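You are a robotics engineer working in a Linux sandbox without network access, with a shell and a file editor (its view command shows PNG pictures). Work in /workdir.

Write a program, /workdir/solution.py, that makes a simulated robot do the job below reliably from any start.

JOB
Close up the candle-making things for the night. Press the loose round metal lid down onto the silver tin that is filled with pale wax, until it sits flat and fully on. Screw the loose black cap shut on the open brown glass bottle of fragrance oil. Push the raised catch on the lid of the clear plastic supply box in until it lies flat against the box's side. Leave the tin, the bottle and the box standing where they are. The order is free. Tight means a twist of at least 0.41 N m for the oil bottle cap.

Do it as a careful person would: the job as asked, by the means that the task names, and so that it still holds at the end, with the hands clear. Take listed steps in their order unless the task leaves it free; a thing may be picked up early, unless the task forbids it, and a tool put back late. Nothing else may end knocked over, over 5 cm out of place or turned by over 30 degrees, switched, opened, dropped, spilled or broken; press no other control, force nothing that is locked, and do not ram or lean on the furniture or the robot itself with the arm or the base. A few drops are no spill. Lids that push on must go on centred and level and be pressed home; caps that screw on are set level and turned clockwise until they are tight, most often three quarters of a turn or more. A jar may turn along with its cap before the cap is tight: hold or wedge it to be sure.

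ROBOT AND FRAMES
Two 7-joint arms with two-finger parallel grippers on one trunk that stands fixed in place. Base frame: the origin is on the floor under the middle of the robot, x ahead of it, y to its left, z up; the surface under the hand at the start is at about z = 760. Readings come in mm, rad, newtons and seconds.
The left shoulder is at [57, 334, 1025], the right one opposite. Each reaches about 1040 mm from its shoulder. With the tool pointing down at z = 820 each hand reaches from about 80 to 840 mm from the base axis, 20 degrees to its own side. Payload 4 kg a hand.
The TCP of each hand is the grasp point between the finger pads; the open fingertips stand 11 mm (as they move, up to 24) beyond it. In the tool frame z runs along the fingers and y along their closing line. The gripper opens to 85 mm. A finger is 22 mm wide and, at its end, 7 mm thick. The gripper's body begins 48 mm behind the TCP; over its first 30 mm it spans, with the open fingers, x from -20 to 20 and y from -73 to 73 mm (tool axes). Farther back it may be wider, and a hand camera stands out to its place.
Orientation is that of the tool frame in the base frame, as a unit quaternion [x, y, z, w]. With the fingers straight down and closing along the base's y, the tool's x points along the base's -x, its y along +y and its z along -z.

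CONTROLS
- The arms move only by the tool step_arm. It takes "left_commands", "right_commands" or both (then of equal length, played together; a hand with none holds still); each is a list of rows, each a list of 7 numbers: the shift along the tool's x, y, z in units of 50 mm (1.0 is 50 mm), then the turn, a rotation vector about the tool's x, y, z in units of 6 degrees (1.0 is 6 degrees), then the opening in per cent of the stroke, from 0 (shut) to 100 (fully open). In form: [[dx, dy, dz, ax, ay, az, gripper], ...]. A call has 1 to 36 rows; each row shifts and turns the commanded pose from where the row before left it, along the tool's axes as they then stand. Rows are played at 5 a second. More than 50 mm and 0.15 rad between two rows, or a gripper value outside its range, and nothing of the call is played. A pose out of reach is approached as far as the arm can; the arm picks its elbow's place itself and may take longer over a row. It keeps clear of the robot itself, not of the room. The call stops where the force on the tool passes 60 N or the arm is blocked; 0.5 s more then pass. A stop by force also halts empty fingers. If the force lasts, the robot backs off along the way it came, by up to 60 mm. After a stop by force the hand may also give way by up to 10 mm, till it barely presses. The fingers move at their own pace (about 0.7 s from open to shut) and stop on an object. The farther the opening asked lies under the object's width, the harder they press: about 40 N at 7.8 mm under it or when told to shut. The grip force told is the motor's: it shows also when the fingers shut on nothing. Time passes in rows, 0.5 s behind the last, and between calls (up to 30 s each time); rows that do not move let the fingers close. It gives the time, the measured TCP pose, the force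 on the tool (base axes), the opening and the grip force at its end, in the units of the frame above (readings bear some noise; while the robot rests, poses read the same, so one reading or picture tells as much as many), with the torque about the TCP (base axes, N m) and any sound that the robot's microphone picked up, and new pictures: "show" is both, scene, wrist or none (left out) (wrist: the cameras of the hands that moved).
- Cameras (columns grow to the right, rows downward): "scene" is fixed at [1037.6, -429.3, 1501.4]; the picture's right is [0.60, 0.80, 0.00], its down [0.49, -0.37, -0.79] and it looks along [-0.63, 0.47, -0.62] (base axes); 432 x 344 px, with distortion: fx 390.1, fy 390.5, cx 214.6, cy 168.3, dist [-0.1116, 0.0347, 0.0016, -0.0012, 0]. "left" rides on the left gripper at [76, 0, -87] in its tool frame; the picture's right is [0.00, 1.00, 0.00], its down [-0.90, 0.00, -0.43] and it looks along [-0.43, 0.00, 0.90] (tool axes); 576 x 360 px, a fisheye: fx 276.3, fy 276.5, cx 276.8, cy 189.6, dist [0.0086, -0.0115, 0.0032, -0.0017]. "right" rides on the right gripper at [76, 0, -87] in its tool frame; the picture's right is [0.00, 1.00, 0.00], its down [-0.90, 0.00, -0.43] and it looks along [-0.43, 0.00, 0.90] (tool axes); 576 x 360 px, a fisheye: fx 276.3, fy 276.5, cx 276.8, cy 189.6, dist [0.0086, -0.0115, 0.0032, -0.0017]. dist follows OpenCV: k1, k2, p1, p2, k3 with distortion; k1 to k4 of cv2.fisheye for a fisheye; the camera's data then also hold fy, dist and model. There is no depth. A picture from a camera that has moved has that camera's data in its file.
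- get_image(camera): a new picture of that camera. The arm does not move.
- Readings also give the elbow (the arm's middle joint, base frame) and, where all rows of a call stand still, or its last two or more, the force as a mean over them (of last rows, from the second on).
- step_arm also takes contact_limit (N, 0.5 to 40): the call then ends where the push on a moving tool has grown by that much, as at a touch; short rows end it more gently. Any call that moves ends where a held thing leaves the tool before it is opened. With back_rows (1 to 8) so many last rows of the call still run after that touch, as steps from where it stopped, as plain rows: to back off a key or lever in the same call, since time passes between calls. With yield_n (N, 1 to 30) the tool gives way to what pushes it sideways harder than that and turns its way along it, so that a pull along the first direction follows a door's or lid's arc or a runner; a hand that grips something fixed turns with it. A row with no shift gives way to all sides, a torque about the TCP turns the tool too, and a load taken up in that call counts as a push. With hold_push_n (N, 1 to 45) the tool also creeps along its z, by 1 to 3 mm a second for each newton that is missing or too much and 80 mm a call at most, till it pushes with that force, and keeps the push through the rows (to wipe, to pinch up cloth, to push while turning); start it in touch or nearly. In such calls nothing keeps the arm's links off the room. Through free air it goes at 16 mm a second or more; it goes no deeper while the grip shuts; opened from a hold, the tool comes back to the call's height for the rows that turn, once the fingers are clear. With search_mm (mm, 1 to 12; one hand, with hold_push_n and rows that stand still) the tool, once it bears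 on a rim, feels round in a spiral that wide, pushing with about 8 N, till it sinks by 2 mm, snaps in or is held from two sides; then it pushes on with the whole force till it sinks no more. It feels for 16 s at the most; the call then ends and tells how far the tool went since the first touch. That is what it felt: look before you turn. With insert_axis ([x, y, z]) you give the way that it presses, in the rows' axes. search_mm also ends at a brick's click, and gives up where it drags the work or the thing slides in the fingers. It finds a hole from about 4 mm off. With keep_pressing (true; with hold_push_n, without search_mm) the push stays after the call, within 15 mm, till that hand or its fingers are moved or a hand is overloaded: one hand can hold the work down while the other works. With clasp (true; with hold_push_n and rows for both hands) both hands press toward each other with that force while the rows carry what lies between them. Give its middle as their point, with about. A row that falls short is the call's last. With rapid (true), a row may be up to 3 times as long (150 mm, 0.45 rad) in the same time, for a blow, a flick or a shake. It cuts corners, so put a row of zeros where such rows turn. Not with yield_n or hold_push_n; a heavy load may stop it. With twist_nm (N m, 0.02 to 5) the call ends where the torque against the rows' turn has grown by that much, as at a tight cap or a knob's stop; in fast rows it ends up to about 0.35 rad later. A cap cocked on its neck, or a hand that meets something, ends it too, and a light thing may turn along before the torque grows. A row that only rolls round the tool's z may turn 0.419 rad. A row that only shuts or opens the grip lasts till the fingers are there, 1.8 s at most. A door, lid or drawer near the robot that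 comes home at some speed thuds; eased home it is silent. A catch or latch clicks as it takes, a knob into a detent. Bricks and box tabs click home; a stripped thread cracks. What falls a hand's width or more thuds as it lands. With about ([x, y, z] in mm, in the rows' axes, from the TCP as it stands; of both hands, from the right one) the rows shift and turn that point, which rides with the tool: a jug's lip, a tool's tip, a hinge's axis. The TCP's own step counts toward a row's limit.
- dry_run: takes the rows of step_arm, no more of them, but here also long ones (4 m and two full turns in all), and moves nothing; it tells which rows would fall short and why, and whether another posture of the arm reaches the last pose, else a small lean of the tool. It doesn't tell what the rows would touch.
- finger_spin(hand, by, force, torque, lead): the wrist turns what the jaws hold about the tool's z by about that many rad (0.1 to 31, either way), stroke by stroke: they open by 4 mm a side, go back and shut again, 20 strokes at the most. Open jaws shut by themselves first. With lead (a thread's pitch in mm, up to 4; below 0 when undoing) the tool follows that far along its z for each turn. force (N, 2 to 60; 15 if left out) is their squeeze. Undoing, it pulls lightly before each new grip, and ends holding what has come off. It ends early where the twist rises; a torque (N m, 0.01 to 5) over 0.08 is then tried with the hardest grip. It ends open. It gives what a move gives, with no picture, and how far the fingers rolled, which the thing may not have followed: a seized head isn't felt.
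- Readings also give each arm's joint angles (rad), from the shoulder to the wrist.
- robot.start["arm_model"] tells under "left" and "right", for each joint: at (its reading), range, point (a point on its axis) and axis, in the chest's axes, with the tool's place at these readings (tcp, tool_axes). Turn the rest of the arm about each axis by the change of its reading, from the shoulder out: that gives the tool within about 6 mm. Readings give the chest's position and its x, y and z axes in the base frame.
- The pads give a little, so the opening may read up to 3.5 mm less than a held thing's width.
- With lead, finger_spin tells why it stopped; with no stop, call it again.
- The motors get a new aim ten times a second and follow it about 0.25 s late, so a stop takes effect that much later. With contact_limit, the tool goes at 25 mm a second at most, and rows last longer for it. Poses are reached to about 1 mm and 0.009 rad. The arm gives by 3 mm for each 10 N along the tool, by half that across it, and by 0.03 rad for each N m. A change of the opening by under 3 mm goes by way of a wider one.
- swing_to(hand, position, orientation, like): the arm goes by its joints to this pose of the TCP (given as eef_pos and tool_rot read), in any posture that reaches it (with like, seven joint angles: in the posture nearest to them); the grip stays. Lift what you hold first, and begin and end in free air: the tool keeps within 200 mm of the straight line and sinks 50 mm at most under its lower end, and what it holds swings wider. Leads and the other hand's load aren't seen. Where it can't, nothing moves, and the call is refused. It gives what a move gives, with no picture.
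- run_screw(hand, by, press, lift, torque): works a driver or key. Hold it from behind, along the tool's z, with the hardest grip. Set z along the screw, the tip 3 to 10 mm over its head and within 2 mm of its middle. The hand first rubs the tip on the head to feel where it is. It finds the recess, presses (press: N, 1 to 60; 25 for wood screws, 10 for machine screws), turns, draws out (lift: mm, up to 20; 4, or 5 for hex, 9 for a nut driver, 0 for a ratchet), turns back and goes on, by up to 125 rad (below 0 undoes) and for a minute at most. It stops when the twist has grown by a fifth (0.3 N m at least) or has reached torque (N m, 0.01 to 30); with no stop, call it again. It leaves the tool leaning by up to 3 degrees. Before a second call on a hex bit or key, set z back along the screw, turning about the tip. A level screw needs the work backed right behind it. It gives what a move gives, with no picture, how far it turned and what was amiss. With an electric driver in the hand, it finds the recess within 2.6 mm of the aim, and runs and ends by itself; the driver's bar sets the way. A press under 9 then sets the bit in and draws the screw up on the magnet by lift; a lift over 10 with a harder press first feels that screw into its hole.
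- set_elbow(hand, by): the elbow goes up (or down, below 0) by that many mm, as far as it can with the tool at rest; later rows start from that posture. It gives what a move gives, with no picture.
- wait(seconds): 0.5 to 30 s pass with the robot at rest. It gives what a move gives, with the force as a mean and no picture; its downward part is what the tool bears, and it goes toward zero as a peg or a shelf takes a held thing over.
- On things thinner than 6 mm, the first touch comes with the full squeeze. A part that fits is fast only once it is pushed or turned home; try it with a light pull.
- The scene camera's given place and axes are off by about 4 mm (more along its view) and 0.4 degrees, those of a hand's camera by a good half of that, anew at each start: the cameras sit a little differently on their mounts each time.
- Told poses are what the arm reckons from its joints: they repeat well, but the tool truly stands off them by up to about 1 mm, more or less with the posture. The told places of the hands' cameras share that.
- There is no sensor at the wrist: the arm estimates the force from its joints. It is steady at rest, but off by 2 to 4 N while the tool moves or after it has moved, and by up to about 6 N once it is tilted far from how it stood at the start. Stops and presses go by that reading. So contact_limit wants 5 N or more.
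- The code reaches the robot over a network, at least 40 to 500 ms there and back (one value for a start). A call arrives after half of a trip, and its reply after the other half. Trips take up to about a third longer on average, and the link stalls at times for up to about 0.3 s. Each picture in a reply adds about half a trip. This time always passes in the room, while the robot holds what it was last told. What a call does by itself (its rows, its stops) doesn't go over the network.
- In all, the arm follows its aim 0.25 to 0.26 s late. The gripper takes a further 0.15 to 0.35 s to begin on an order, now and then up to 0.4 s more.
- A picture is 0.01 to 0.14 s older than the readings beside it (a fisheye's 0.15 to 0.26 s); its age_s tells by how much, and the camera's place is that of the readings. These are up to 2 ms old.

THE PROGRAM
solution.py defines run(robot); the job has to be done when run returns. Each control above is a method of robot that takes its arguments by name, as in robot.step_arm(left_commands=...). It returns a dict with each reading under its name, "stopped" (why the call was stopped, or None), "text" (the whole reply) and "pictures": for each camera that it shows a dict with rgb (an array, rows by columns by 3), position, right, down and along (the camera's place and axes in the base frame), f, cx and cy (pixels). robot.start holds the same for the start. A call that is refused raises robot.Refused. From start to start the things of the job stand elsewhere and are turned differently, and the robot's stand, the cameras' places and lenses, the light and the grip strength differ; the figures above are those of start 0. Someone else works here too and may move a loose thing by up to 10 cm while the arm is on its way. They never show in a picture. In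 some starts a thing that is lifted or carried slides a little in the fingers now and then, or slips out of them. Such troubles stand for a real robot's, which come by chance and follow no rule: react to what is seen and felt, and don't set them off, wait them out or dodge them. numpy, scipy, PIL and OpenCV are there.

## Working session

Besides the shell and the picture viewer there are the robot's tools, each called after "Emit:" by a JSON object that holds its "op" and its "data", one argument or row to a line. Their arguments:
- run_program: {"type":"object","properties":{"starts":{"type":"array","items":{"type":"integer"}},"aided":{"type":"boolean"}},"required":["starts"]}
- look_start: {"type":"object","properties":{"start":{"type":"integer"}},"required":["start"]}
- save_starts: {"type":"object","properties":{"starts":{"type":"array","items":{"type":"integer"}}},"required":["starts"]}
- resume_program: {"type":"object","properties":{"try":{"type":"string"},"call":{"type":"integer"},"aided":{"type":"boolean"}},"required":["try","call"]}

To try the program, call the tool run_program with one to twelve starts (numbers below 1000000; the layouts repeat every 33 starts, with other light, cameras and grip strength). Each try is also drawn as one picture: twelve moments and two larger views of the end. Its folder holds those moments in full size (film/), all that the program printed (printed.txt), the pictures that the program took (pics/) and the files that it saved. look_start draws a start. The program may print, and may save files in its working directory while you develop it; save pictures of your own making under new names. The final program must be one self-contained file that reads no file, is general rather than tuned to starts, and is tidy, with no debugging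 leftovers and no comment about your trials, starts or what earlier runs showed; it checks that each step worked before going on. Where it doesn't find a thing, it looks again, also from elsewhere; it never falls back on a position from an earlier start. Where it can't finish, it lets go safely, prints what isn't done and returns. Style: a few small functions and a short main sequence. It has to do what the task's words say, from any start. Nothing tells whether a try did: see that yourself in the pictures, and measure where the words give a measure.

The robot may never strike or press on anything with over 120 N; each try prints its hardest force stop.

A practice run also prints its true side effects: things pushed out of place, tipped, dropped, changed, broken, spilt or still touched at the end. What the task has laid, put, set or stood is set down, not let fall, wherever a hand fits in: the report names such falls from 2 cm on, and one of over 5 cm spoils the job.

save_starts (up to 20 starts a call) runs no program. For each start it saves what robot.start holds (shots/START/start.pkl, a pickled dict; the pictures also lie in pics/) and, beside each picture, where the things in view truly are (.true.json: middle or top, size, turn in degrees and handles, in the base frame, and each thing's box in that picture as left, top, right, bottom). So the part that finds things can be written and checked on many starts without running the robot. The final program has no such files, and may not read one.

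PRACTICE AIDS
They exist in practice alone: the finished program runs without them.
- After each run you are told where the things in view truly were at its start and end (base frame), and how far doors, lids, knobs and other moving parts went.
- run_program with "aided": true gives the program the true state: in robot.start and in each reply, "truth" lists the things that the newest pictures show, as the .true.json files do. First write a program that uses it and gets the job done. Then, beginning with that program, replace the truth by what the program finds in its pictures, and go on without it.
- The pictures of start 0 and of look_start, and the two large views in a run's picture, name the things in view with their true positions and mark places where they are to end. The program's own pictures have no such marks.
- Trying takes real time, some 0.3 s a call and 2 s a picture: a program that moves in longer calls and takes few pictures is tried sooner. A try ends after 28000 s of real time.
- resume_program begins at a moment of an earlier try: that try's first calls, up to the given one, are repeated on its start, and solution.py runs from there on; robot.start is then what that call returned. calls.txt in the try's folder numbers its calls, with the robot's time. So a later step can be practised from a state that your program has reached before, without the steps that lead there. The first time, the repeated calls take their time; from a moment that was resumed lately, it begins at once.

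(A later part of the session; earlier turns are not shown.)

Emit:
{"op": "run_program", "data": {
  "starts": [16,3,7,14,0,1,2,9,12,15,17,18],
  "aided": true
}}

```text
start 16: the program ran to its end; ended at 110 s after 63 calls; force stops 0; side effects: none; picture: runs/035_start16/film.png
truly, at the start (base frame, mm): lavender tin candle middle [688.0, 236.0, 782.0], turned -177.0 degrees; fragrance oil bottle middle [834.0, -122.0, 800.0], turned 16.0 degrees; supply box catch middle [698.0, -270.0, 813.0], turned to 80.0 degrees (shut 0.0, open 80.0); tin lid middle [680.0, 150.0, 766.0], turned -90.0 degrees; oil bottle cap middle [680.0, -20.0, 766.0], turned -90.0 degrees; long tealight wick middle [738.0, -198.0, 810.0], turned -90.0 degrees; dye bottle middle [737.0, -250.0, 805.0], turned -178.0 degrees; dye bottle cap middle [737.0, -267.0, 805.0], turned -178.0 degrees; dye bottle cap middle [734.0, -222.0, 774.0], turned 172.0 degrees; dye bottle middle [727.0, -266.0, 774.0], turned -178.0 degrees; dye bottle middle [737.0, -205.0, 774.0], turned 172.0 degrees; supply box lid middle [769.0, -270.0, 829.0], turned to -0.0 degrees (shut 0.0, open 115.0); dye bottle middle [738.0, -322.0, 805.0], turned -176.0 degrees; dye bottle cap middle [727.0, -283.0, 774.0], turned -178.0 degrees; dye bottle cap middle [739.0, -339.0, 805.0], turned -176.0 degrees; dye bottle middle [779.0, -231.0, 805.0], turned 12.0 degrees
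truly, at the end (base frame, mm): lavender tin candle middle [696.0, 234.0, 782.0], turned -173.0 degrees; fragrance oil bottle middle [834.0, -122.0, 800.0], turned 16.0 degrees; supply box catch middle [698.0, -270.0, 813.0], turned to 80.0 degrees (shut 0.0, open 80.0); tin lid middle [696.0, 234.0, 800.0], turned -143.0 degrees; dye bottle middle [738.0, -322.0, 805.0], turned -176.0 degrees; dye bottle cap middle [739.0, -339.0, 805.0], turned -176.0 degrees; dye bottle cap middle [737.0, -267.0, 805.0], turned -178.0 degrees; dye bottle middle [737.0, -250.0, 805.0], turned -178.0 degrees; supply box lid middle [769.0, -270.0, 829.0], turned to -0.0 degrees (shut 0.0, open 115.0); dye bottle middle [729.0, -327.0, 774.0], turned 3.0 degrees; dye bottle cap middle [730.0, -344.0, 774.0], turned 3.0 degrees; long tealight wick middle [738.0, -198.0, 810.0], turned -90.0 degrees; long tealight wick middle [772.0, -310.0, 810.0], turned -90.0 degrees; dye bottle cap middle [734.0, -222.0, 774.0], turned 172.0 degrees; lift-out tray middle [770.0, -270.0, 804.0], turned -90.0 degrees; dye bottle middle [757.0, -331.0, 774.0], turned 2.0 degrees
truly, parts that move: supply box catch turns from 0 (shut) to 80 (open) degrees: 80 at the start, 80 to 80 on the way, 80 at the end; supply box lid turns from 0 (shut) to 115 (open) degrees: -0 at the start, -0 to -0 on the way, -0 at the end

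start 3: the program ran to its end; ended at 261 s after 151 calls; force stops 0; side effects: none; picture: runs/035_start3/film.png
truly, at the start (base frame, mm): lavender tin candle middle [712.0, 35.0, 782.0], turned 123.0 degrees; fragrance oil bottle middle [588.0, -75.0, 800.0], turned -108.0 degrees; supply box catch middle [598.0, -220.0, 813.0], turned to 80.0 degrees (shut 0.0, open 80.0); dye bottle cap middle [639.0, -289.0, 805.0], turned -176.0 degrees; dye bottle middle [638.0, -272.0, 805.0], turned -176.0 degrees; tin lid middle [580.0, 200.0, 766.0], turned -90.0 degrees; supply box lid middle [669.0, -220.0, 829.0], turned to -0.0 degrees (shut 0.0, open 115.0); dye bottle cap middle [630.0, -294.0, 774.0], turned 3.0 degrees; dye bottle cap middle [637.0, -217.0, 805.0], turned -178.0 degrees; dye bottle middle [629.0, -277.0, 774.0], turned 3.0 degrees; long tealight wick middle [672.0, -260.0, 810.0], turned -90.0 degrees; oil bottle cap middle [580.0, 30.0, 766.0], turned -90.0 degrees; dye bottle cap middle [657.0, -298.0, 774.0], turned 2.0 degrees; dye bottle middle [637.0, -200.0, 805.0], turned -178.0 degrees; long tealight wick middle [700.0, -282.0, 810.0], turned -90.0 degrees; dye bottle middle [657.0, -281.0, 774.0], turned 2.0 degrees
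truly, at the end (base frame, mm): lavender tin candle middle [719.0, 32.0, 782.0], turned 121.0 degrees; fragrance oil bottle middle [588.0, -75.0, 800.0], turned -108.0 degrees; supply box catch middle [598.0, -220.0, 813.0], turned to 80.0 degrees (shut 0.0, open 80.0); dye bottle cap middle [639.0, -289.0, 805.0], turned -176.0 degrees; dye bottle middle [638.0, -272.0, 805.0], turned -176.0 degrees; supply box lid middle [669.0, -220.0, 829.0], turned to -0.0 degrees (shut 0.0, open 115.0); dye bottle cap middle [637.0, -217.0, 805.0], turned -178.0 degrees; dye bottle cap middle [630.0, -294.0, 774.0], turned 3.0 degrees; dye bottle middle [629.0, -277.0, 774.0], turned 3.0 degrees; dye bottle middle [637.0, -200.0, 805.0], turned -178.0 degrees; long tealight wick middle [672.0, -260.0, 810.0], turned -90.0 degrees; dye bottle cap middle [627.0, -233.0, 774.0], turned -178.0 degrees; dye bottle cap middle [657.0, -298.0, 774.0], turned 2.0 degrees; dye bottle middle [657.0, -281.0, 774.0], turned 2.0 degrees; dye bottle middle [627.0, -216.0, 774.0], turned -178.0 degrees; lift-out tray middle [670.0, -220.0, 804.0], turned -90.0 degrees
truly, parts that move: supply box catch turns from 0 (shut) to 80 (open) degrees: 80 at the start, 80 to 80 on the way, 80 at the end; supply box lid turns from 0 (shut) to 115 (open) degrees: -0 at the start, -0 to -0 on the way, -0 at the end
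Trouble with pressing the lid on the tin: the left hand was stopped: stopped in row 4 (left hand): the held thing left the tool; the commanded pose is now the measured one
Trouble with pressing the lid on the tin: the left hand was stopped: stopped in row 3 (left hand): the held thing left the tool; the commanded pose is now the measured one

start 7: the program ran to its end; ended at 180 s after 83 calls; force stops 0; side effects: none; picture: runs/035_start7/film.png
truly, at the start (base frame, mm): lavender tin candle middle [783.0, 149.0, 782.0], turned -172.0 degrees; fragrance oil bottle middle [782.0, 15.0, 800.0], turned -152.0 degrees; supply box catch middle [698.0, -220.0, 813.0], turned to 80.0 degrees (shut 0.0, open 80.0); dye bottle cap middle [737.0, -217.0, 805.0], turned -178.0 degrees; dye bottle middle [737.0, -200.0, 805.0], turned -178.0 degrees; dye bottle middle [738.0, -272.0, 805.0], turned -176.0 degrees; dye bottle cap middle [739.0, -289.0, 805.0], turned -176.0 degrees; supply box lid middle [769.0, -220.0, 829.0], turned to -0.0 degrees (shut 0.0, open 115.0); long tealight wick middle [738.0, -148.0, 810.0], turned -90.0 degrees; dye bottle middle [727.0, -216.0, 774.0], turned -178.0 degrees; dye bottle cap middle [727.0, -233.0, 774.0], turned -178.0 degrees; dye bottle middle [729.0, -277.0, 774.0], turned 3.0 degrees; dye bottle cap middle [730.0, -294.0, 774.0], turned 3.0 degrees; dye bottle cap middle [734.0, -172.0, 774.0], turned 172.0 degrees; lift-out tray middle [770.0, -220.0, 804.0], turned -90.0 degrees; dye bottle middle [737.0, -155.0, 774.0], turned 172.0 degrees
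truly, at the end (base frame, mm): lavender tin candle middle [793.0, 145.0, 782.0], turned -172.0 degrees; fragrance oil bottle middle [782.0, 15.0, 800.0], turned -152.0 degrees; supply box catch middle [698.0, -220.0, 813.0], turned to 80.0 degrees (shut 0.0, open 80.0); dye bottle cap middle [739.0, -289.0, 805.0], turned -176.0 degrees; dye bottle middle [738.0, -272.0, 805.0], turned -176.0 degrees; dye bottle cap middle [737.0, -217.0, 805.0], turned -178.0 degrees; dye bottle cap middle [730.0, -294.0, 774.0], turned 3.0 degrees; dye bottle middle [729.0, -277.0, 774.0], turned 3.0 degrees; dye bottle middle [737.0, -200.0, 805.0], turned -178.0 degrees; supply box lid middle [769.0, -220.0, 829.0], turned to -0.0 degrees (shut 0.0, open 115.0); dye bottle cap middle [727.0, -233.0, 774.0], turned -178.0 degrees; dye bottle middle [727.0, -216.0, 774.0], turned -178.0 degrees; long tealight wick middle [772.0, -260.0, 810.0], turned -90.0 degrees; dye bottle cap middle [757.0, -298.0, 774.0], turned 2.0 degrees; dye bottle middle [757.0, -281.0, 774.0], turned 2.0 degrees; lift-out tray middle [770.0, -220.0, 804.0], turned -90.0 degrees
truly, parts that move: supply box catch turns from 0 (shut) to 80 (open) degrees: 80 at the start, 80 to 80 on the way, 80 at the end; supply box lid turns from 0 (shut) to 115 (open) degrees: -0 at the start, -0 to -0 on the way, -0 at the end

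start 14: the program ran to its end; ended at 118 s after 70 calls; force stops 0; side effects: none; picture: runs/035_start14/film.png
truly, at the start (base frame, mm): lavender tin candle middle [582.0, 300.0, 782.0], turned -151.0 degrees; fragrance oil bottle middle [795.0, 12.0, 800.0], turned -55.0 degrees; supply box catch middle [648.0, -220.0, 813.0], turned to 80.0 degrees (shut 0.0, open 80.0); dye bottle cap middle [687.0, -217.0, 805.0], turned -178.0 degrees; dye bottle middle [687.0, -199.0, 805.0], turned -178.0 degrees; dye bottle middle [688.0, -271.0, 805.0], turned -176.0 degrees; supply box lid middle [719.0, -220.0, 829.0], turned to -0.0 degrees (shut 0.0, open 115.0); dye bottle cap middle [689.0, -289.0, 805.0], turned -176.0 degrees; long tealight wick middle [688.0, -148.0, 810.0], turned -90.0 degrees; dye bottle middle [677.0, -215.0, 774.0], turned -178.0 degrees; dye bottle cap middle [677.0, -233.0, 774.0], turned -178.0 degrees; dye bottle middle [679.0, -276.0, 774.0], turned 3.0 degrees; dye bottle cap middle [680.0, -294.0, 774.0], turned 3.0 degrees; dye bottle cap middle [684.0, -172.0, 774.0], turned 172.0 degrees; long tealight wick middle [722.0, -260.0, 810.0], turned -90.0 degrees; lift-out tray middle [720.0, -220.0, 804.0], turned -90.0 degrees
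truly, at the end (base frame, mm): lavender tin candle middle [582.0, 301.0, 782.0], turned -158.0 degrees; fragrance oil bottle middle [795.0, 12.0, 800.0], turned -55.0 degrees; supply box catch middle [648.0, -220.0, 813.0], turned to 80.0 degrees (shut 0.0, open 80.0); tin lid middle [582.0, 301.0, 800.0], turned -69.0 degrees; dye bottle cap middle [689.0, -289.0, 805.0], turned -176.0 degrees; dye bottle middle [688.0, -271.0, 805.0], turned -176.0 degrees; dye bottle cap middle [687.0, -217.0, 805.0], turned -178.0 degrees; dye bottle cap middle [680.0, -294.0, 774.0], turned 3.0 degrees; dye bottle middle [679.0, -276.0, 774.0], turned 3.0 degrees; supply box lid middle [719.0, -220.0, 829.0], turned to -0.0 degrees (shut 0.0, open 115.0); dye bottle middle [687.0, -199.0, 805.0], turned -178.0 degrees; dye bottle cap middle [677.0, -233.0, 774.0], turned -178.0 degrees; long tealight wick middle [722.0, -260.0, 810.0], turned -90.0 degrees; dye bottle middle [677.0, -215.0, 774.0], turned -178.0 degrees; dye bottle cap middle [707.0, -298.0, 774.0], turned 2.0 degrees; dye bottle middle [707.0, -280.0, 774.0], turned 2.0 degrees
truly, parts that move: supply box catch turns from 0 (shut) to 80 (open) degrees: 80 at the start, 80 to 80 on the way, 80 at the end; supply box lid turns from 0 (shut) to 115 (open) degrees: -0 at the start, -0 to -0 on the way, -0 at the end

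start 0: the program ran to its end; ended at 106 s after 60 calls; force stops 0; side effects: none; picture: runs/035_start0/film.png
truly, at the start (base frame, mm): lavender tin candle middle [673.0, 145.0, 782.0], turned 113.0 degrees; fragrance oil bottle middle [741.0, -8.0, 800.0], turned 19.0 degrees; supply box catch middle [598.0, -220.0, 813.0], turned to 80.0 degrees (shut 0.0, open 80.0); dye bottle middle [638.0, -272.0, 805.0], turned -176.0 degrees; dye bottle cap middle [639.0, -289.0, 805.0], turned -176.0 degrees; supply box lid middle [669.0, -220.0, 829.0], turned to -0.0 degrees (shut 0.0, open 115.0); dye bottle cap middle [637.0, -217.0, 805.0], turned -178.0 degrees; dye bottle middle [637.0, -200.0, 805.0], turned -178.0 degrees; long tealight wick middle [672.0, -260.0, 810.0], turned -90.0 degrees; dye bottle middle [629.0, -277.0, 774.0], turned 3.0 degrees; dye bottle cap middle [630.0, -294.0, 774.0], turned 3.0 degrees; dye bottle cap middle [627.0, -233.0, 774.0], turned -178.0 degrees; long tealight wick middle [638.0, -148.0, 810.0], turned -90.0 degrees; dye bottle middle [627.0, -216.0, 774.0], turned -178.0 degrees; lift-out tray middle [670.0, -220.0, 804.0], turned -90.0 degrees; dye bottle cap middle [682.0, -198.0, 805.0], turned 12.0 degrees
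truly, at the end (base frame, mm): lavender tin candle middle [679.0, 144.0, 782.0], turned 115.0 degrees; fragrance oil bottle middle [741.0, -8.0, 800.0], turned 19.0 degrees; supply box catch middle [598.0, -220.0, 813.0], turned to 80.0 degrees (shut 0.0, open 80.0); dye bottle cap middle [639.0, -289.0, 805.0], turned -176.0 degrees; dye bottle middle [638.0, -272.0, 805.0], turned -176.0 degrees; supply box lid middle [669.0, -220.0, 829.0], turned to -0.0 degrees (shut 0.0, open 115.0); dye bottle cap middle [637.0, -217.0, 805.0], turned -178.0 degrees; dye bottle cap middle [630.0, -294.0, 774.0], turned 3.0 degrees; dye bottle middle [629.0, -277.0, 774.0], turned 3.0 degrees; dye bottle middle [637.0, -200.0, 805.0], turned -178.0 degrees; long tealight wick middle [672.0, -260.0, 810.0], turned -90.0 degrees; dye bottle cap middle [627.0, -233.0, 774.0], turned -178.0 degrees; dye bottle cap middle [657.0, -298.0, 774.0], turned 2.0 degrees; dye bottle middle [657.0, -281.0, 774.0], turned 2.0 degrees; dye bottle middle [627.0, -216.0, 774.0], turned -178.0 degrees; lift-out tray middle [670.0, -220.0, 804.0], turned -90.0 degrees
truly, parts that move: supply box catch turns from 0 (shut) to 80 (open) degrees: 80 at the start, 80 to 80 on the way, 80 at the end; supply box lid turns from 0 (shut) to 115 (open) degrees: -0 at the start, -0 to -0 on the way, -0 at the end

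start 1: the program ran to its end; ended at 116 s after 61 calls; force stops 0; side effects: none; picture: runs/035_start1/film.png
truly, at the start (base frame, mm): lavender tin candle middle [782.0, 227.0, 782.0], turned -119.0 degrees; fragrance oil bottle middle [737.0, 42.0, 800.0], turned -115.0 degrees; supply box catch middle [698.0, -220.0, 813.0], turned to 80.0 degrees (shut 0.0, open 80.0); dye bottle middle [737.0, -200.0, 805.0], turned -178.0 degrees; dye bottle cap middle [737.0, -217.0, 805.0], turned -178.0 degrees; long tealight wick middle [738.0, -148.0, 810.0], turned -90.0 degrees; dye bottle middle [738.0, -272.0, 805.0], turned -176.0 degrees; supply box lid middle [769.0, -220.0, 829.0], turned to -0.0 degrees (shut 0.0, open 115.0); dye bottle cap middle [739.0, -289.0, 805.0], turned -176.0 degrees; dye bottle middle [727.0, -216.0, 774.0], turned -178.0 degrees; dye bottle cap middle [727.0, -233.0, 774.0], turned -178.0 degrees; dye bottle cap middle [734.0, -172.0, 774.0], turned 172.0 degrees; dye bottle middle [729.0, -277.0, 774.0], turned 3.0 degrees; dye bottle middle [737.0, -155.0, 774.0], turned 172.0 degrees; dye bottle cap middle [730.0, -294.0, 774.0], turned 3.0 degrees; dye bottle middle [779.0, -181.0, 805.0], turned 12.0 degrees
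truly, at the end (base frame, mm): lavender tin candle middle [790.0, 227.0, 782.0], turned -117.0 degrees; fragrance oil bottle middle [737.0, 42.0, 800.0], turned -115.0 degrees; supply box catch middle [698.0, -220.0, 813.0], turned to 80.0 degrees (shut 0.0, open 80.0); dye bottle cap middle [739.0, -289.0, 805.0], turned -176.0 degrees; dye bottle middle [738.0, -272.0, 805.0], turned -176.0 degrees; dye bottle cap middle [737.0, -217.0, 805.0], turned -178.0 degrees; dye bottle cap middle [730.0, -294.0, 774.0], turned 3.0 degrees; dye bottle middle [729.0, -277.0, 774.0], turned 3.0 degrees; dye bottle middle [737.0, -200.0, 805.0], turned -178.0 degrees; supply box lid middle [769.0, -220.0, 829.0], turned to -0.0 degrees (shut 0.0, open 115.0); dye bottle cap middle [727.0, -233.0, 774.0], turned -178.0 degrees; dye bottle middle [727.0, -216.0, 774.0], turned -178.0 degrees; long tealight wick middle [772.0, -260.0, 810.0], turned -90.0 degrees; dye bottle cap middle [757.0, -298.0, 774.0], turned 2.0 degrees; dye bottle middle [757.0, -281.0, 774.0], turned 2.0 degrees; long tealight wick middle [738.0, -148.0, 810.0], turned -90.0 degrees
truly, parts that move: supply box catch turns from 0 (shut) to 80 (open) degrees: 80 at the start, 80 to 80 on the way, 80 at the end; supply box lid turns from 0 (shut) to 115 (open) degrees: -0 at the start, -0 to -0 on the way, -0 at the end

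start 2: the program ran to its end; ended at 123 s after 62 calls; force stops 0; side effects: none; picture: runs/035_start2/film.png
truly, at the start (base frame, mm): lavender tin candle middle [748.0, 189.0, 782.0], turned 39.0 degrees; fragrance oil bottle middle [710.0, 97.0, 800.0], turned -102.0 degrees; supply box catch middle [648.0, -220.0, 813.0], turned to 80.0 degrees (shut 0.0, open 80.0); dye bottle middle [687.0, -200.0, 805.0], turned -178.0 degrees; dye bottle cap middle [687.0, -217.0, 805.0], turned -178.0 degrees; long tealight wick middle [688.0, -148.0, 810.0], turned -90.0 degrees; supply box lid middle [719.0, -220.0, 829.0], turned to -0.0 degrees (shut 0.0, open 115.0); dye bottle middle [688.0, -272.0, 805.0], turned -176.0 degrees; dye bottle cap middle [689.0, -289.0, 805.0], turned -176.0 degrees; dye bottle middle [677.0, -216.0, 774.0], turned -178.0 degrees; dye bottle cap middle [684.0, -172.0, 774.0], turned 172.0 degrees; dye bottle cap middle [677.0, -233.0, 774.0], turned -178.0 degrees; dye bottle middle [729.0, -181.0, 805.0], turned 12.0 degrees; dye bottle middle [687.0, -155.0, 774.0], turned 172.0 degrees; dye bottle cap middle [732.0, -198.0, 805.0], turned 12.0 degrees; lift-out tray middle [720.0, -220.0, 804.0], turned -90.0 degrees
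truly, at the end (base frame, mm): lavender tin candle middle [754.0, 185.0, 782.0], turned 41.0 degrees; fragrance oil bottle middle [710.0, 97.0, 800.0], turned -102.0 degrees; supply box catch middle [648.0, -220.0, 813.0], turned to 80.0 degrees (shut 0.0, open 80.0); dye bottle cap middle [689.0, -289.0, 805.0], turned -176.0 degrees; dye bottle middle [688.0, -272.0, 805.0], turned -176.0 degrees; dye bottle cap middle [687.0, -217.0, 805.0], turned -178.0 degrees; dye bottle cap middle [680.0, -294.0, 774.0], turned 3.0 degrees; dye bottle middle [679.0, -277.0, 774.0], turned 3.0 degrees; supply box lid middle [719.0, -220.0, 829.0], turned to -0.0 degrees (shut 0.0, open 115.0); dye bottle middle [687.0, -200.0, 805.0], turned -178.0 degrees; dye bottle cap middle [677.0, -233.0, 774.0], turned -178.0 degrees; long tealight wick middle [722.0, -260.0, 810.0], turned -90.0 degrees; dye bottle middle [677.0, -216.0, 774.0], turned -178.0 degrees; dye bottle cap middle [707.0, -298.0, 774.0], turned 2.0 degrees; dye bottle middle [707.0, -281.0, 774.0], turned 2.0 degrees; lift-out tray middle [720.0, -220.0, 804.0], turned -90.0 degrees
truly, parts that move: supply box catch turns from 0 (shut) to 80 (open) degrees: 80 at the start, 80 to 80 on the way, 80 at the end; supply box lid turns from 0 (shut) to 115 (open) degrees: -0 at the start, -0 to -0 on the way, -0 at the end

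start 9: the program ran to its end; ended at 112 s after 60 calls; force stops 0; side effects: none; picture: runs/035_start9/film.png
truly, at the start (base frame, mm): lavender tin candle middle [795.0, 134.0, 782.0], turned -63.0 degrees; fragrance oil bottle middle [731.0, -13.0, 800.0], turned -53.0 degrees; supply box catch middle [698.0, -170.0, 813.0], turned to 80.0 degrees (shut 0.0, open 80.0); dye bottle cap middle [739.0, -239.0, 805.0], turned -176.0 degrees; dye bottle middle [738.0, -222.0, 805.0], turned -176.0 degrees; dye bottle cap middle [737.0, -167.0, 805.0], turned -178.0 degrees; tin lid middle [680.0, 250.0, 766.0], turned -90.0 degrees; dye bottle cap middle [730.0, -244.0, 774.0], turned 3.0 degrees; dye bottle middle [737.0, -150.0, 805.0], turned -178.0 degrees; dye bottle middle [729.0, -227.0, 774.0], turned 3.0 degrees; supply box lid middle [769.0, -170.0, 829.0], turned to -0.0 degrees (shut 0.0, open 115.0); dye bottle cap middle [727.0, -183.0, 774.0], turned -178.0 degrees; dye bottle middle [727.0, -166.0, 774.0], turned -178.0 degrees; long tealight wick middle [772.0, -210.0, 810.0], turned -90.0 degrees; oil bottle cap middle [680.0, 80.0, 766.0], turned -90.0 degrees; long tealight wick middle [738.0, -98.0, 810.0], turned -90.0 degrees
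truly, at the end (base frame, mm): lavender tin candle middle [800.0, 132.0, 782.0], turned -61.0 degrees; fragrance oil bottle middle [731.0, -13.0, 800.0], turned -53.0 degrees; supply box catch middle [698.0, -170.0, 813.0], turned to 80.0 degrees (shut 0.0, open 80.0); dye bottle cap middle [739.0, -239.0, 805.0], turned -176.0 degrees; dye bottle middle [738.0, -222.0, 805.0], turned -176.0 degrees; dye bottle cap middle [730.0, -244.0, 774.0], turned 3.0 degrees; dye bottle middle [729.0, -227.0, 774.0], turned 3.0 degrees; dye bottle cap middle [737.0, -167.0, 805.0], turned -178.0 degrees; dye bottle cap middle [727.0, -183.0, 774.0], turned -178.0 degrees; supply box lid middle [769.0, -170.0, 829.0], turned to -0.0 degrees (shut 0.0, open 115.0); dye bottle cap middle [757.0, -248.0, 774.0], turned 2.0 degrees; dye bottle middle [737.0, -150.0, 805.0], turned -178.0 degrees; long tealight wick middle [772.0, -210.0, 810.0], turned -90.0 degrees; dye bottle middle [757.0, -231.0, 774.0], turned 2.0 degrees; dye bottle middle [727.0, -166.0, 774.0], turned -178.0 degrees; lift-out tray middle [770.0, -170.0, 804.0], turned -90.0 degrees
truly, parts that move: supply box catch turns from 0 (shut) to 80 (open) degrees: 80 at the start, 80 to 80 on the way, 80 at the end; supply box lid turns from 0 (shut) to 115 (open) degrees: -0 at the start, -0 to -0 on the way, -0 at the end

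start 12: the program ran to its end; ended at 165 s after 84 calls; force stops 0; side effects: none; picture: runs/035_start12/film.png
truly, at the start (base frame, mm): lavender tin candle middle [728.0, 180.0, 782.0], turned -177.0 degrees; fragrance oil bottle middle [621.0, -7.0, 800.0], turned 53.0 degrees; supply box catch middle [598.0, -170.0, 813.0], turned to 80.0 degrees (shut 0.0, open 80.0); dye bottle cap middle [637.0, -167.0, 805.0], turned -178.0 degrees; dye bottle middle [637.0, -150.0, 805.0], turned -178.0 degrees; supply box lid middle [669.0, -170.0, 829.0], turned to -0.0 degrees (shut 0.0, open 115.0); dye bottle middle [638.0, -222.0, 805.0], turned -176.0 degrees; dye bottle cap middle [639.0, -239.0, 805.0], turned -176.0 degrees; long tealight wick middle [638.0, -98.0, 810.0], turned -90.0 degrees; dye bottle middle [627.0, -166.0, 774.0], turned -178.0 degrees; dye bottle cap middle [627.0, -183.0, 774.0], turned -178.0 degrees; tin lid middle [580.0, 250.0, 766.0], turned -90.0 degrees; dye bottle middle [629.0, -227.0, 774.0], turned 3.0 degrees; dye bottle cap middle [634.0, -122.0, 774.0], turned 172.0 degrees; dye bottle middle [679.0, -131.0, 805.0], turned 12.0 degrees; lift-out tray middle [670.0, -170.0, 804.0], turned -90.0 degrees
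truly, at the end (base frame, mm): lavender tin candle middle [733.0, 175.0, 782.0], turned 175.0 degrees; fragrance oil bottle middle [621.0, -7.0, 800.0], turned 53.0 degrees; supply box catch middle [598.0, -170.0, 813.0], turned to 80.0 degrees (shut 0.0, open 80.0); dye bottle cap middle [639.0, -239.0, 805.0], turned -176.0 degrees; dye bottle middle [638.0, -222.0, 805.0], turned -176.0 degrees; dye bottle cap middle [630.0, -244.0, 774.0], turned 3.0 degrees; dye bottle middle [629.0, -227.0, 774.0], turned 3.0 degrees; supply box lid middle [669.0, -170.0, 829.0], turned to -0.0 degrees (shut 0.0, open 115.0); dye bottle cap middle [637.0, -167.0, 805.0], turned -178.0 degrees; long tealight wick middle [672.0, -210.0, 810.0], turned -90.0 degrees; dye bottle cap middle [657.0, -248.0, 774.0], turned 2.0 degrees; dye bottle middle [657.0, -231.0, 774.0], turned 2.0 degrees; dye bottle middle [637.0, -150.0, 805.0], turned -178.0 degrees; dye bottle cap middle [627.0, -183.0, 774.0], turned -178.0 degrees; long tealight wick middle [700.0, -232.0, 810.0], turned -90.0 degrees; lift-out tray middle [670.0, -170.0, 804.0], turned -90.0 degrees
truly, parts that move: supply box catch turns from 0 (shut) to 80 (open) degrees: 80 at the start, 80 to 80 on the way, 80 at the end; supply box lid turns from 0 (shut) to 115 (open) degrees: -0 at the start, -0 to -0 on the way, -0 at the end

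start 15: the program ran to its end; ended at 154 s after 81 calls; force stops 0; side effects: none; picture: runs/035_start15/film.png
truly, at the start (base frame, mm): lavender tin candle middle [724.0, 134.0, 782.0], turned -177.0 degrees; fragrance oil bottle middle [693.0, 45.0, 800.0], turned 167.0 degrees; supply box catch middle [648.0, -270.0, 813.0], turned to 80.0 degrees (shut 0.0, open 80.0); dye bottle cap middle [687.0, -267.0, 805.0], turned -178.0 degrees; dye bottle middle [687.0, -250.0, 805.0], turned -178.0 degrees; dye bottle middle [688.0, -322.0, 805.0], turned -176.0 degrees; supply box lid middle [719.0, -270.0, 829.0], turned to -0.0 degrees (shut 0.0, open 115.0); dye bottle cap middle [689.0, -339.0, 805.0], turned -176.0 degrees; long tealight wick middle [688.0, -198.0, 810.0], turned -90.0 degrees; dye bottle middle [677.0, -266.0, 774.0], turned -178.0 degrees; dye bottle middle [679.0, -327.0, 774.0], turned 3.0 degrees; dye bottle cap middle [684.0, -222.0, 774.0], turned 172.0 degrees; dye bottle cap middle [680.0, -344.0, 774.0], turned 3.0 degrees; long tealight wick middle [722.0, -310.0, 810.0], turned -90.0 degrees; lift-out tray middle [720.0, -270.0, 804.0], turned -90.0 degrees; dye bottle middle [729.0, -231.0, 805.0], turned 12.0 degrees
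truly, at the end (base frame, mm): lavender tin candle middle [729.0, 127.0, 782.0], turned -177.0 degrees; fragrance oil bottle middle [693.0, 45.0, 800.0], turned 167.0 degrees; supply box catch middle [648.0, -270.0, 813.0], turned to 80.0 degrees (shut 0.0, open 80.0); dye bottle middle [688.0, -322.0, 805.0], turned -176.0 degrees; dye bottle cap middle [689.0, -339.0, 805.0], turned -176.0 degrees; dye bottle cap middle [687.0, -267.0, 805.0], turned -178.0 degrees; dye bottle middle [687.0, -250.0, 805.0], turned -178.0 degrees; supply box lid middle [719.0, -270.0, 829.0], turned to -0.0 degrees (shut 0.0, open 115.0); dye bottle middle [679.0, -327.0, 774.0], turned 3.0 degrees; dye bottle cap middle [680.0, -344.0, 774.0], turned 3.0 degrees; dye bottle cap middle [677.0, -283.0, 774.0], turned -178.0 degrees; dye bottle middle [677.0, -266.0, 774.0], turned -178.0 degrees; long tealight wick middle [688.0, -198.0, 810.0], turned -90.0 degrees; long tealight wick middle [722.0, -310.0, 810.0], turned -90.0 degrees; lift-out tray middle [720.0, -270.0, 804.0], turned -90.0 degrees; dye bottle middle [707.0, -331.0, 774.0], turned 2.0 degrees
truly, parts that move: supply box catch turns from 0 (shut) to 80 (open) degrees: 80 at the start, 80 to 80 on the way, 80 at the end; supply box lid turns from 0 (shut) to 115 (open) degrees: -0 at the start, -0 to -0 on the way, -0 at the end

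start 17: the program ran to its end; ended at 255 s after 141 calls; force stops 0; side effects: none; picture: runs/035_start17/film.png
truly, at the start (base frame, mm): lavender tin candle middle [776.0, 194.0, 782.0], turned 174.0 degrees; fragrance oil bottle middle [722.0, 57.0, 800.0], turned -97.0 degrees; supply box catch middle [648.0, -220.0, 813.0], turned to 80.0 degrees (shut 0.0, open 80.0); dye bottle middle [687.0, -200.0, 805.0], turned -178.0 degrees; long tealight wick middle [688.0, -148.0, 810.0], turned -90.0 degrees; dye bottle cap middle [687.0, -217.0, 805.0], turned -178.0 degrees; supply box lid middle [719.0, -220.0, 829.0], turned to -0.0 degrees (shut 0.0, open 115.0); tin lid middle [630.0, 200.0, 766.0], turned -90.0 degrees; dye bottle middle [688.0, -272.0, 805.0], turned -176.0 degrees; dye bottle middle [677.0, -216.0, 774.0], turned -178.0 degrees; dye bottle cap middle [684.0, -172.0, 774.0], turned 172.0 degrees; dye bottle middle [729.0, -181.0, 805.0], turned 12.0 degrees; dye bottle middle [687.0, -155.0, 774.0], turned 172.0 degrees; dye bottle cap middle [689.0, -289.0, 805.0], turned -176.0 degrees; dye bottle cap middle [677.0, -233.0, 774.0], turned -178.0 degrees; dye bottle cap middle [732.0, -198.0, 805.0], turned 12.0 degrees
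truly, at the end (base frame, mm): lavender tin candle middle [808.0, 186.0, 782.0], turned 175.0 degrees; fragrance oil bottle middle [722.0, 57.0, 800.0], turned -97.0 degrees; supply box catch middle [648.0, -220.0, 813.0], turned to 80.0 degrees (shut 0.0, open 80.0); dye bottle cap middle [689.0, -289.0, 805.0], turned -176.0 degrees; dye bottle middle [688.0, -272.0, 805.0], turned -176.0 degrees; dye bottle cap middle [687.0, -217.0, 805.0], turned -178.0 degrees; dye bottle cap middle [680.0, -294.0, 774.0], turned 3.0 degrees; dye bottle middle [679.0, -277.0, 774.0], turned 3.0 degrees; supply box lid middle [719.0, -220.0, 829.0], turned to -0.0 degrees (shut 0.0, open 115.0); dye bottle middle [687.0, -200.0, 805.0], turned -178.0 degrees; dye bottle cap middle [677.0, -233.0, 774.0], turned -178.0 degrees; long tealight wick middle [722.0, -260.0, 810.0], turned -90.0 degrees; dye bottle middle [677.0, -216.0, 774.0], turned -178.0 degrees; dye bottle cap middle [707.0, -298.0, 774.0], turned 2.0 degrees; dye bottle middle [707.0, -281.0, 774.0], turned 2.0 degrees; lift-out tray middle [720.0, -220.0, 804.0], turned -90.0 degrees
truly, parts that move: supply box catch turns from 0 (shut) to 80 (open) degrees: 80 at the start, 80 to 80 on the way, 80 at the end; supply box lid turns from 0 (shut) to 115 (open) degrees: -0 at the start, -0 to -0 on the way, -0 at the end
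Trouble with pressing the lid on the tin: the left hand was stopped: stopped in row 4 (left hand): the held thing left the tool; the commanded pose is now the measured one
Trouble with pressing the lid on the tin: the lid is not on the tin
Trouble with pressing the lid on the tin: the lid is not on the tin
Not done: pressing the lid on the tin

start 18: the program ran to its end; ended at 285 s after 175 calls; force stops 0; side effects: none; picture: runs/035_start18/film.png
truly, at the start (base frame, mm): lavender tin candle middle [619.0, 248.0, 782.0], turned -111.0 degrees; fragrance oil bottle middle [607.0, 74.0, 800.0], turned 124.0 degrees; supply box catch middle [648.0, -270.0, 813.0], turned to 80.0 degrees (shut 0.0, open 80.0); dye bottle middle [687.0, -250.0, 805.0], turned -178.0 degrees; long tealight wick middle [688.0, -198.0, 810.0], turned -90.0 degrees; dye bottle cap middle [687.0, -267.0, 805.0], turned -178.0 degrees; supply box lid middle [719.0, -270.0, 829.0], turned to -0.0 degrees (shut 0.0, open 115.0); dye bottle middle [688.0, -322.0, 805.0], turned -176.0 degrees; dye bottle middle [677.0, -266.0, 774.0], turned -178.0 degrees; dye bottle cap middle [684.0, -222.0, 774.0], turned 172.0 degrees; dye bottle middle [687.0, -205.0, 774.0], turned 172.0 degrees; dye bottle cap middle [677.0, -283.0, 774.0], turned -178.0 degrees; dye bottle cap middle [689.0, -339.0, 805.0], turned -176.0 degrees; dye bottle middle [729.0, -231.0, 805.0], turned 12.0 degrees; dye bottle cap middle [732.0, -248.0, 805.0], turned 12.0 degrees; lift-out tray middle [720.0, -270.0, 804.0], turned -90.0 degrees
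truly, at the end (base frame, mm): lavender tin candle middle [631.0, 238.0, 782.0], turned -114.0 degrees; fragrance oil bottle middle [607.0, 74.0, 800.0], turned 124.0 degrees; supply box catch middle [648.0, -270.0, 813.0], turned to 80.0 degrees (shut 0.0, open 80.0); tin lid middle [631.0, 238.0, 800.0], turned -55.0 degrees; dye bottle middle [688.0, -322.0, 805.0], turned -176.0 degrees; dye bottle cap middle [689.0, -339.0, 805.0], turned -176.0 degrees; dye bottle cap middle [687.0, -267.0, 805.0], turned -178.0 degrees; dye bottle middle [687.0, -250.0, 805.0], turned -178.0 degrees; supply box lid middle [719.0, -270.0, 829.0], turned to -0.0 degrees (shut 0.0, open 115.0); dye bottle middle [679.0, -327.0, 774.0], turned 3.0 degrees; dye bottle cap middle [680.0, -344.0, 774.0], turned 3.0 degrees; dye bottle cap middle [677.0, -283.0, 774.0], turned -178.0 degrees; dye bottle middle [677.0, -266.0, 774.0], turned -178.0 degrees; long tealight wick middle [688.0, -198.0, 810.0], turned -90.0 degrees; long tealight wick middle [722.0, -310.0, 810.0], turned -90.0 degrees; lift-out tray middle [720.0, -270.0, 804.0], turned -90.0 degrees
truly, parts that move: supply box catch turns from 0 (shut) to 80 (open) degrees: 80 at the start, 80 to 80 on the way, 80 at the end; supply box lid turns from 0 (shut) to 115 (open) degrees: -0 at the start, -0 to -0 on the way, -0 at the end
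Trouble with pressing the lid on the tin: the tin lid has slipped out of the fingers
```

```bash
cd /workdir; cat > dev/ll.sh <<'E'
#!/bin/bash
# ll.sh RUN [starts]: lid log
r=$1; shift
S="$@"; [ -z "$S" ] && S=$(ls -d runs/${r}_start* | sed 's/.*start//' | sort -n)
for s in $S; do echo "== $s"; grep -E "tin lid by|hook|counter|\] rim|came along|first touch|heights|>>|!!|END" runs/${r}_start$s/log.txt | sed -E 's/; (cap|bottle|catch) \[.*//; s/stopped in row.*the held/held/' | cut -c1-140; done
E
bash dev/ll.sh 035
```

```text
== 0
tin lid by left 20
[32] hook 1 rim -0.4 sunk 8.0  lid [677, 144, 802] y-92 t2; candle [677, 144, 782] y115 t0
[41] first touch 1.3  
   >> [42] heard: snap
[57] heights left 8 [0.2 0.2 0.1 0.3]  lid [679, 144, 800] y-92 t0; candle [679, 144, 782] y115 t0
END lid [679, 144, 800] y-92 t0; candle [679, 144, 782] y115 t0
== 1
tin lid by left 26
[33] hook 1 rim -0.7 sunk 8.0  lid [786, 227, 802] y-85 t1; candle [786, 227, 782] y-117 t0
[42] first touch 0.2  
   >> [43] heard: snap
[58] heights left 14 [-0.9 -1.  -1.2 -0.9]  lid [790, 227, 800] y-85 t0; candle [790, 227, 782] y-117 t0
END lid [790, 227, 800] y-85 t0; candle [790, 227, 782] y-117 t0
== 2
tin lid by left 20
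[34] hook 1 rim -0.0 sunk 8.1  lid [750, 185, 802] y-136 t2; candle [750, 185, 782] y40 t0
[43] first touch 1.4  
   >> [44] heard: snap
[59] heights left 8 [ 0.3  0.4  0.3 -0. ]  lid [754, 185, 800] y-135 t0; candle [754, 185, 782] y41 t0
END lid [754, 185, 800] y-135 t0; candle [754, 185, 782] y41 t0
== 3
tin lid by left 26
[31] hook 1 rim -1.8 sunk -0.2  lid [714, 34, 810] y-99 t2; candle [716, 34, 782] y123 t0
[44] hook -1 rim -1.4 sunk 0.3  lid [712, 35, 810] y-92 t1; candle [711, 35, 782] y122 t0
   >> [46] held thing left the tool; the commanded pose is now the measured one
!! Trouble with pressing the lid on the tin: the left hand was stopped: held thing left the tool; the commanded pose is now the measured one
tin lid by left 26
[81] hook 1 rim 0.2 sunk 0.5  lid [715, 34, 810] y-98 t2; candle [716, 33, 782] y121 t0
   >> [90] heard: snap
   >> [90] held thing left the tool; the commanded pose is now the measured one
[92] hook -1 rim 3.7 sunk -3.2  lid [716, 33, 802] y-88 t0; candle [716, 33, 782] y121 t0
   >> [93] held thing left the tool; the commanded pose is now the measured one
!! Trouble with pressing the lid on the tin: the left hand was stopped: held thing left the tool; the commanded pose is now the measured one
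[132] first touch 0.7  
[148] heights left 14 [0.8 0.6 0.3 0.5]  lid [719, 31, 802] y-88 t0; candle [719, 32, 782] y121 t0
END lid [719, 31, 802] y-88 t0; candle [719, 32, 782] y121 t0
== 7
tin lid by left 26
[31] hook 1 rim 0.2 sunk 0.4  lid [787, 146, 810] y-97 t2; candle [789, 146, 782] y-172 t0
[42] hook -1 rim -0.3 sunk 0.3  lid [784, 148, 810] y-97 t3; candle [782, 150, 782] y-170 t0
[55] hook 1 rim -0.2 sunk 8.3  lid [785, 147, 802] y-113 t1; candle [785, 147, 782] y-172 t0
[64] first touch 1.0  
   >> [65] heard: snap
[80] heights left 20 [-0.2 -0.1 -0.1 -0. ]  lid [793, 145, 800] y-113 t0; candle [793, 145, 782] y-172 t0
END lid [793, 145, 800] y-113 t0; candle [793, 145, 782] y-172 t0
== 9
tin lid by left 32
[32] hook 1 rim 1.0 sunk 8.7  lid [794, 134, 802] y-89 t2; candle [795, 134, 782] y-62 t0
[41] first touch 1.1  
   >> [42] heard: snap
[57] heights left 20 [-0.2 -0.1 -0.2 -0.1]  lid [800, 132, 800] y-89 t0; candle [800, 132, 782] y-61 t0
END lid [800, 132, 800] y-89 t0; candle [800, 132, 782] y-61 t0
== 12
tin lid by left 20
[33] hook 1 rim -2.1 sunk -3.1  lid [731, 178, 809] y-88 t4; candle [734, 177, 782] y177 t0
[44] hook -1 rim -1.3 sunk -2.6  lid [730, 178, 810] y-80 t3; candle [728, 178, 782] y176 t0
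[56] hook 1 rim -0.1 sunk 8.7  lid [731, 176, 802] y-96 t0; candle [731, 176, 782] y175 t0
[65] first touch 1.3  
   >> [66] heard: snap
[81] heights left 8 [0.1 0.2 0.1 0.3]  lid [733, 175, 800] y-96 t0; candle [733, 175, 782] y175 t0
END lid [733, 175, 800] y-96 t0; candle [733, 175, 782] y175 t0
== 14
tin lid by left 20
[31] hook 1 rim -0.2 sunk 0.2  lid [585, 300, 810] y-76 t2; candle [587, 300, 782] y-152 t0
[42] hook -1 rim 0.0 sunk 7.4  lid [581, 301, 803] y-69 t3; candle [581, 301, 782] y-158 t0
[51] first touch 1.5  
   >> [52] heard: snap
[67] heights left 8 [0.3 0.2 0.1 0.2]  lid [582, 301, 800] y-69 t0; candle [582, 301, 782] y-158 t0
END lid [582, 301, 800] y-69 t0; candle [582, 301, 782] y-158 t0
== 15
tin lid by left 20
[31] hook 1 rim -1.5 sunk 0.2  lid [726, 131, 810] y-139 t2; candle [726, 130, 782] y-175 t0
[42] hook -1 rim -1.4 sunk 0.5  lid [725, 132, 810] y-122 t2; candle [724, 132, 782] y-177 t0
[53] hook 1 rim -1.6 sunk 8.0  lid [726, 128, 802] y-147 t2; candle [726, 128, 782] y-177 t0
[62] first touch 1.2  
   >> [63] heard: snap
[78] heights left 8 [0.2 0.3 0.3 0.3]  lid [729, 127, 800] y-147 t0; candle [729, 127, 782] y-177 t0
END lid [729, 127, 800] y-147 t0; candle [729, 127, 782] y-177 t0
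== 16
tin lid by left 20
[31] hook 1 rim -0.7 sunk 1.8  lid [692, 234, 809] y-143 t2; candle [692, 234, 782] y-174 t0
[34]    countered, sunk 7.5  lid [695, 234, 803] y-143 t6; candle [694, 234, 782] y-173 t1
[44] first touch 1.0  
   >> [45] heard: snap
[60] heights left 8 [-0.2 -0.1 -0.2 -0.1]  lid [696, 234, 800] y-143 t0; candle [696, 234, 782] y-173 t0
END lid [696, 234, 800] y-143 t0; candle [696, 234, 782] y-173 t0
== 17
tin lid by left 26
[31] hook 1 rim 0.1 sunk 0.1  lid [781, 193, 810] y-86 t2; candle [782, 193, 782] y175 t0
[42] hook -1 rim 1.3 sunk 0.1  lid [779, 193, 810] y-78 t5; candle [776, 193, 782] y174 t0
[54] hook 1 rim -4.1 sunk 0.7  lid [780, 190, 807] y-95 t18; candle [788, 187, 782] y174 t0
[67] rim 9.3  lid [799, 187, 808] y-80 t19; candle [808, 186, 782] y175 t0
   >> [69] held thing left the tool; the commanded pose is now the measured one
!! Trouble with pressing the lid on the tin: the left hand was stopped: held thing left the tool; the commanded pose is now the measured one
!! Trouble with pressing the lid on the tin: the lid is not on the tin
!! Trouble with pressing the lid on the tin: the lid is not on the tin
!! Not done: pressing the lid on the tin
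END lid [769, 155, 789] y-134 t45; candle [808, 186, 782] y175 t0
== 18
tin lid by left 20
[32] hook 1 rim -0.6 sunk 0.7  lid [622, 246, 810] y-41 t5; candle [624, 246, 782] y-110 t0
[43] hook -1 rim -2.8 sunk 1.6  lid [620, 245, 809] y-34 t12; candle [617, 246, 782] y-109 t0
[46]    countered, sunk 2.6  lid [620, 245, 808] y-34 t17; candle [616, 246, 782] y-109 t0
[73] hook 1 rim -0.4 sunk 0.3  lid [616, 244, 810] y-60 t3; candle [618, 244, 782] y-111 t0
[85] hook -1 rim -1.3 sunk 0.1  lid [614, 243, 810] y-39 t2; candle [612, 242, 782] y-109 t0
[96] hook 1 rim -0.2 sunk 3.6  lid [616, 241, 807] y-59 t12; candle [618, 240, 782] y-112 t0
[99]    countered, sunk 3.8  lid [618, 239, 806] y-58 t12; candle [620, 239, 782] y-114 t0
[104] tin came along  lid [617, 240, 821] y-59 t18; candle [626, 240, 782] y-116 t0
!! Trouble with pressing the lid on the tin: the tin lid has slipped out of the fingers
tin lid by left 20
[147] hook 1 rim -0.2 sunk 8.1  lid [631, 238, 802] y-54 t2; candle [630, 239, 782] y-114 t0
[156] first touch 1.3  
   >> [157] heard: snap
[172] heights left 8 [-0.  -0.  -0.1 -0.1]  lid [631, 238, 800] y-55 t0; candle [631, 238, 782] y-114 t0
END lid [631, 238, 800] y-55 t0; candle [631, 238, 782] y-114 t0
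```

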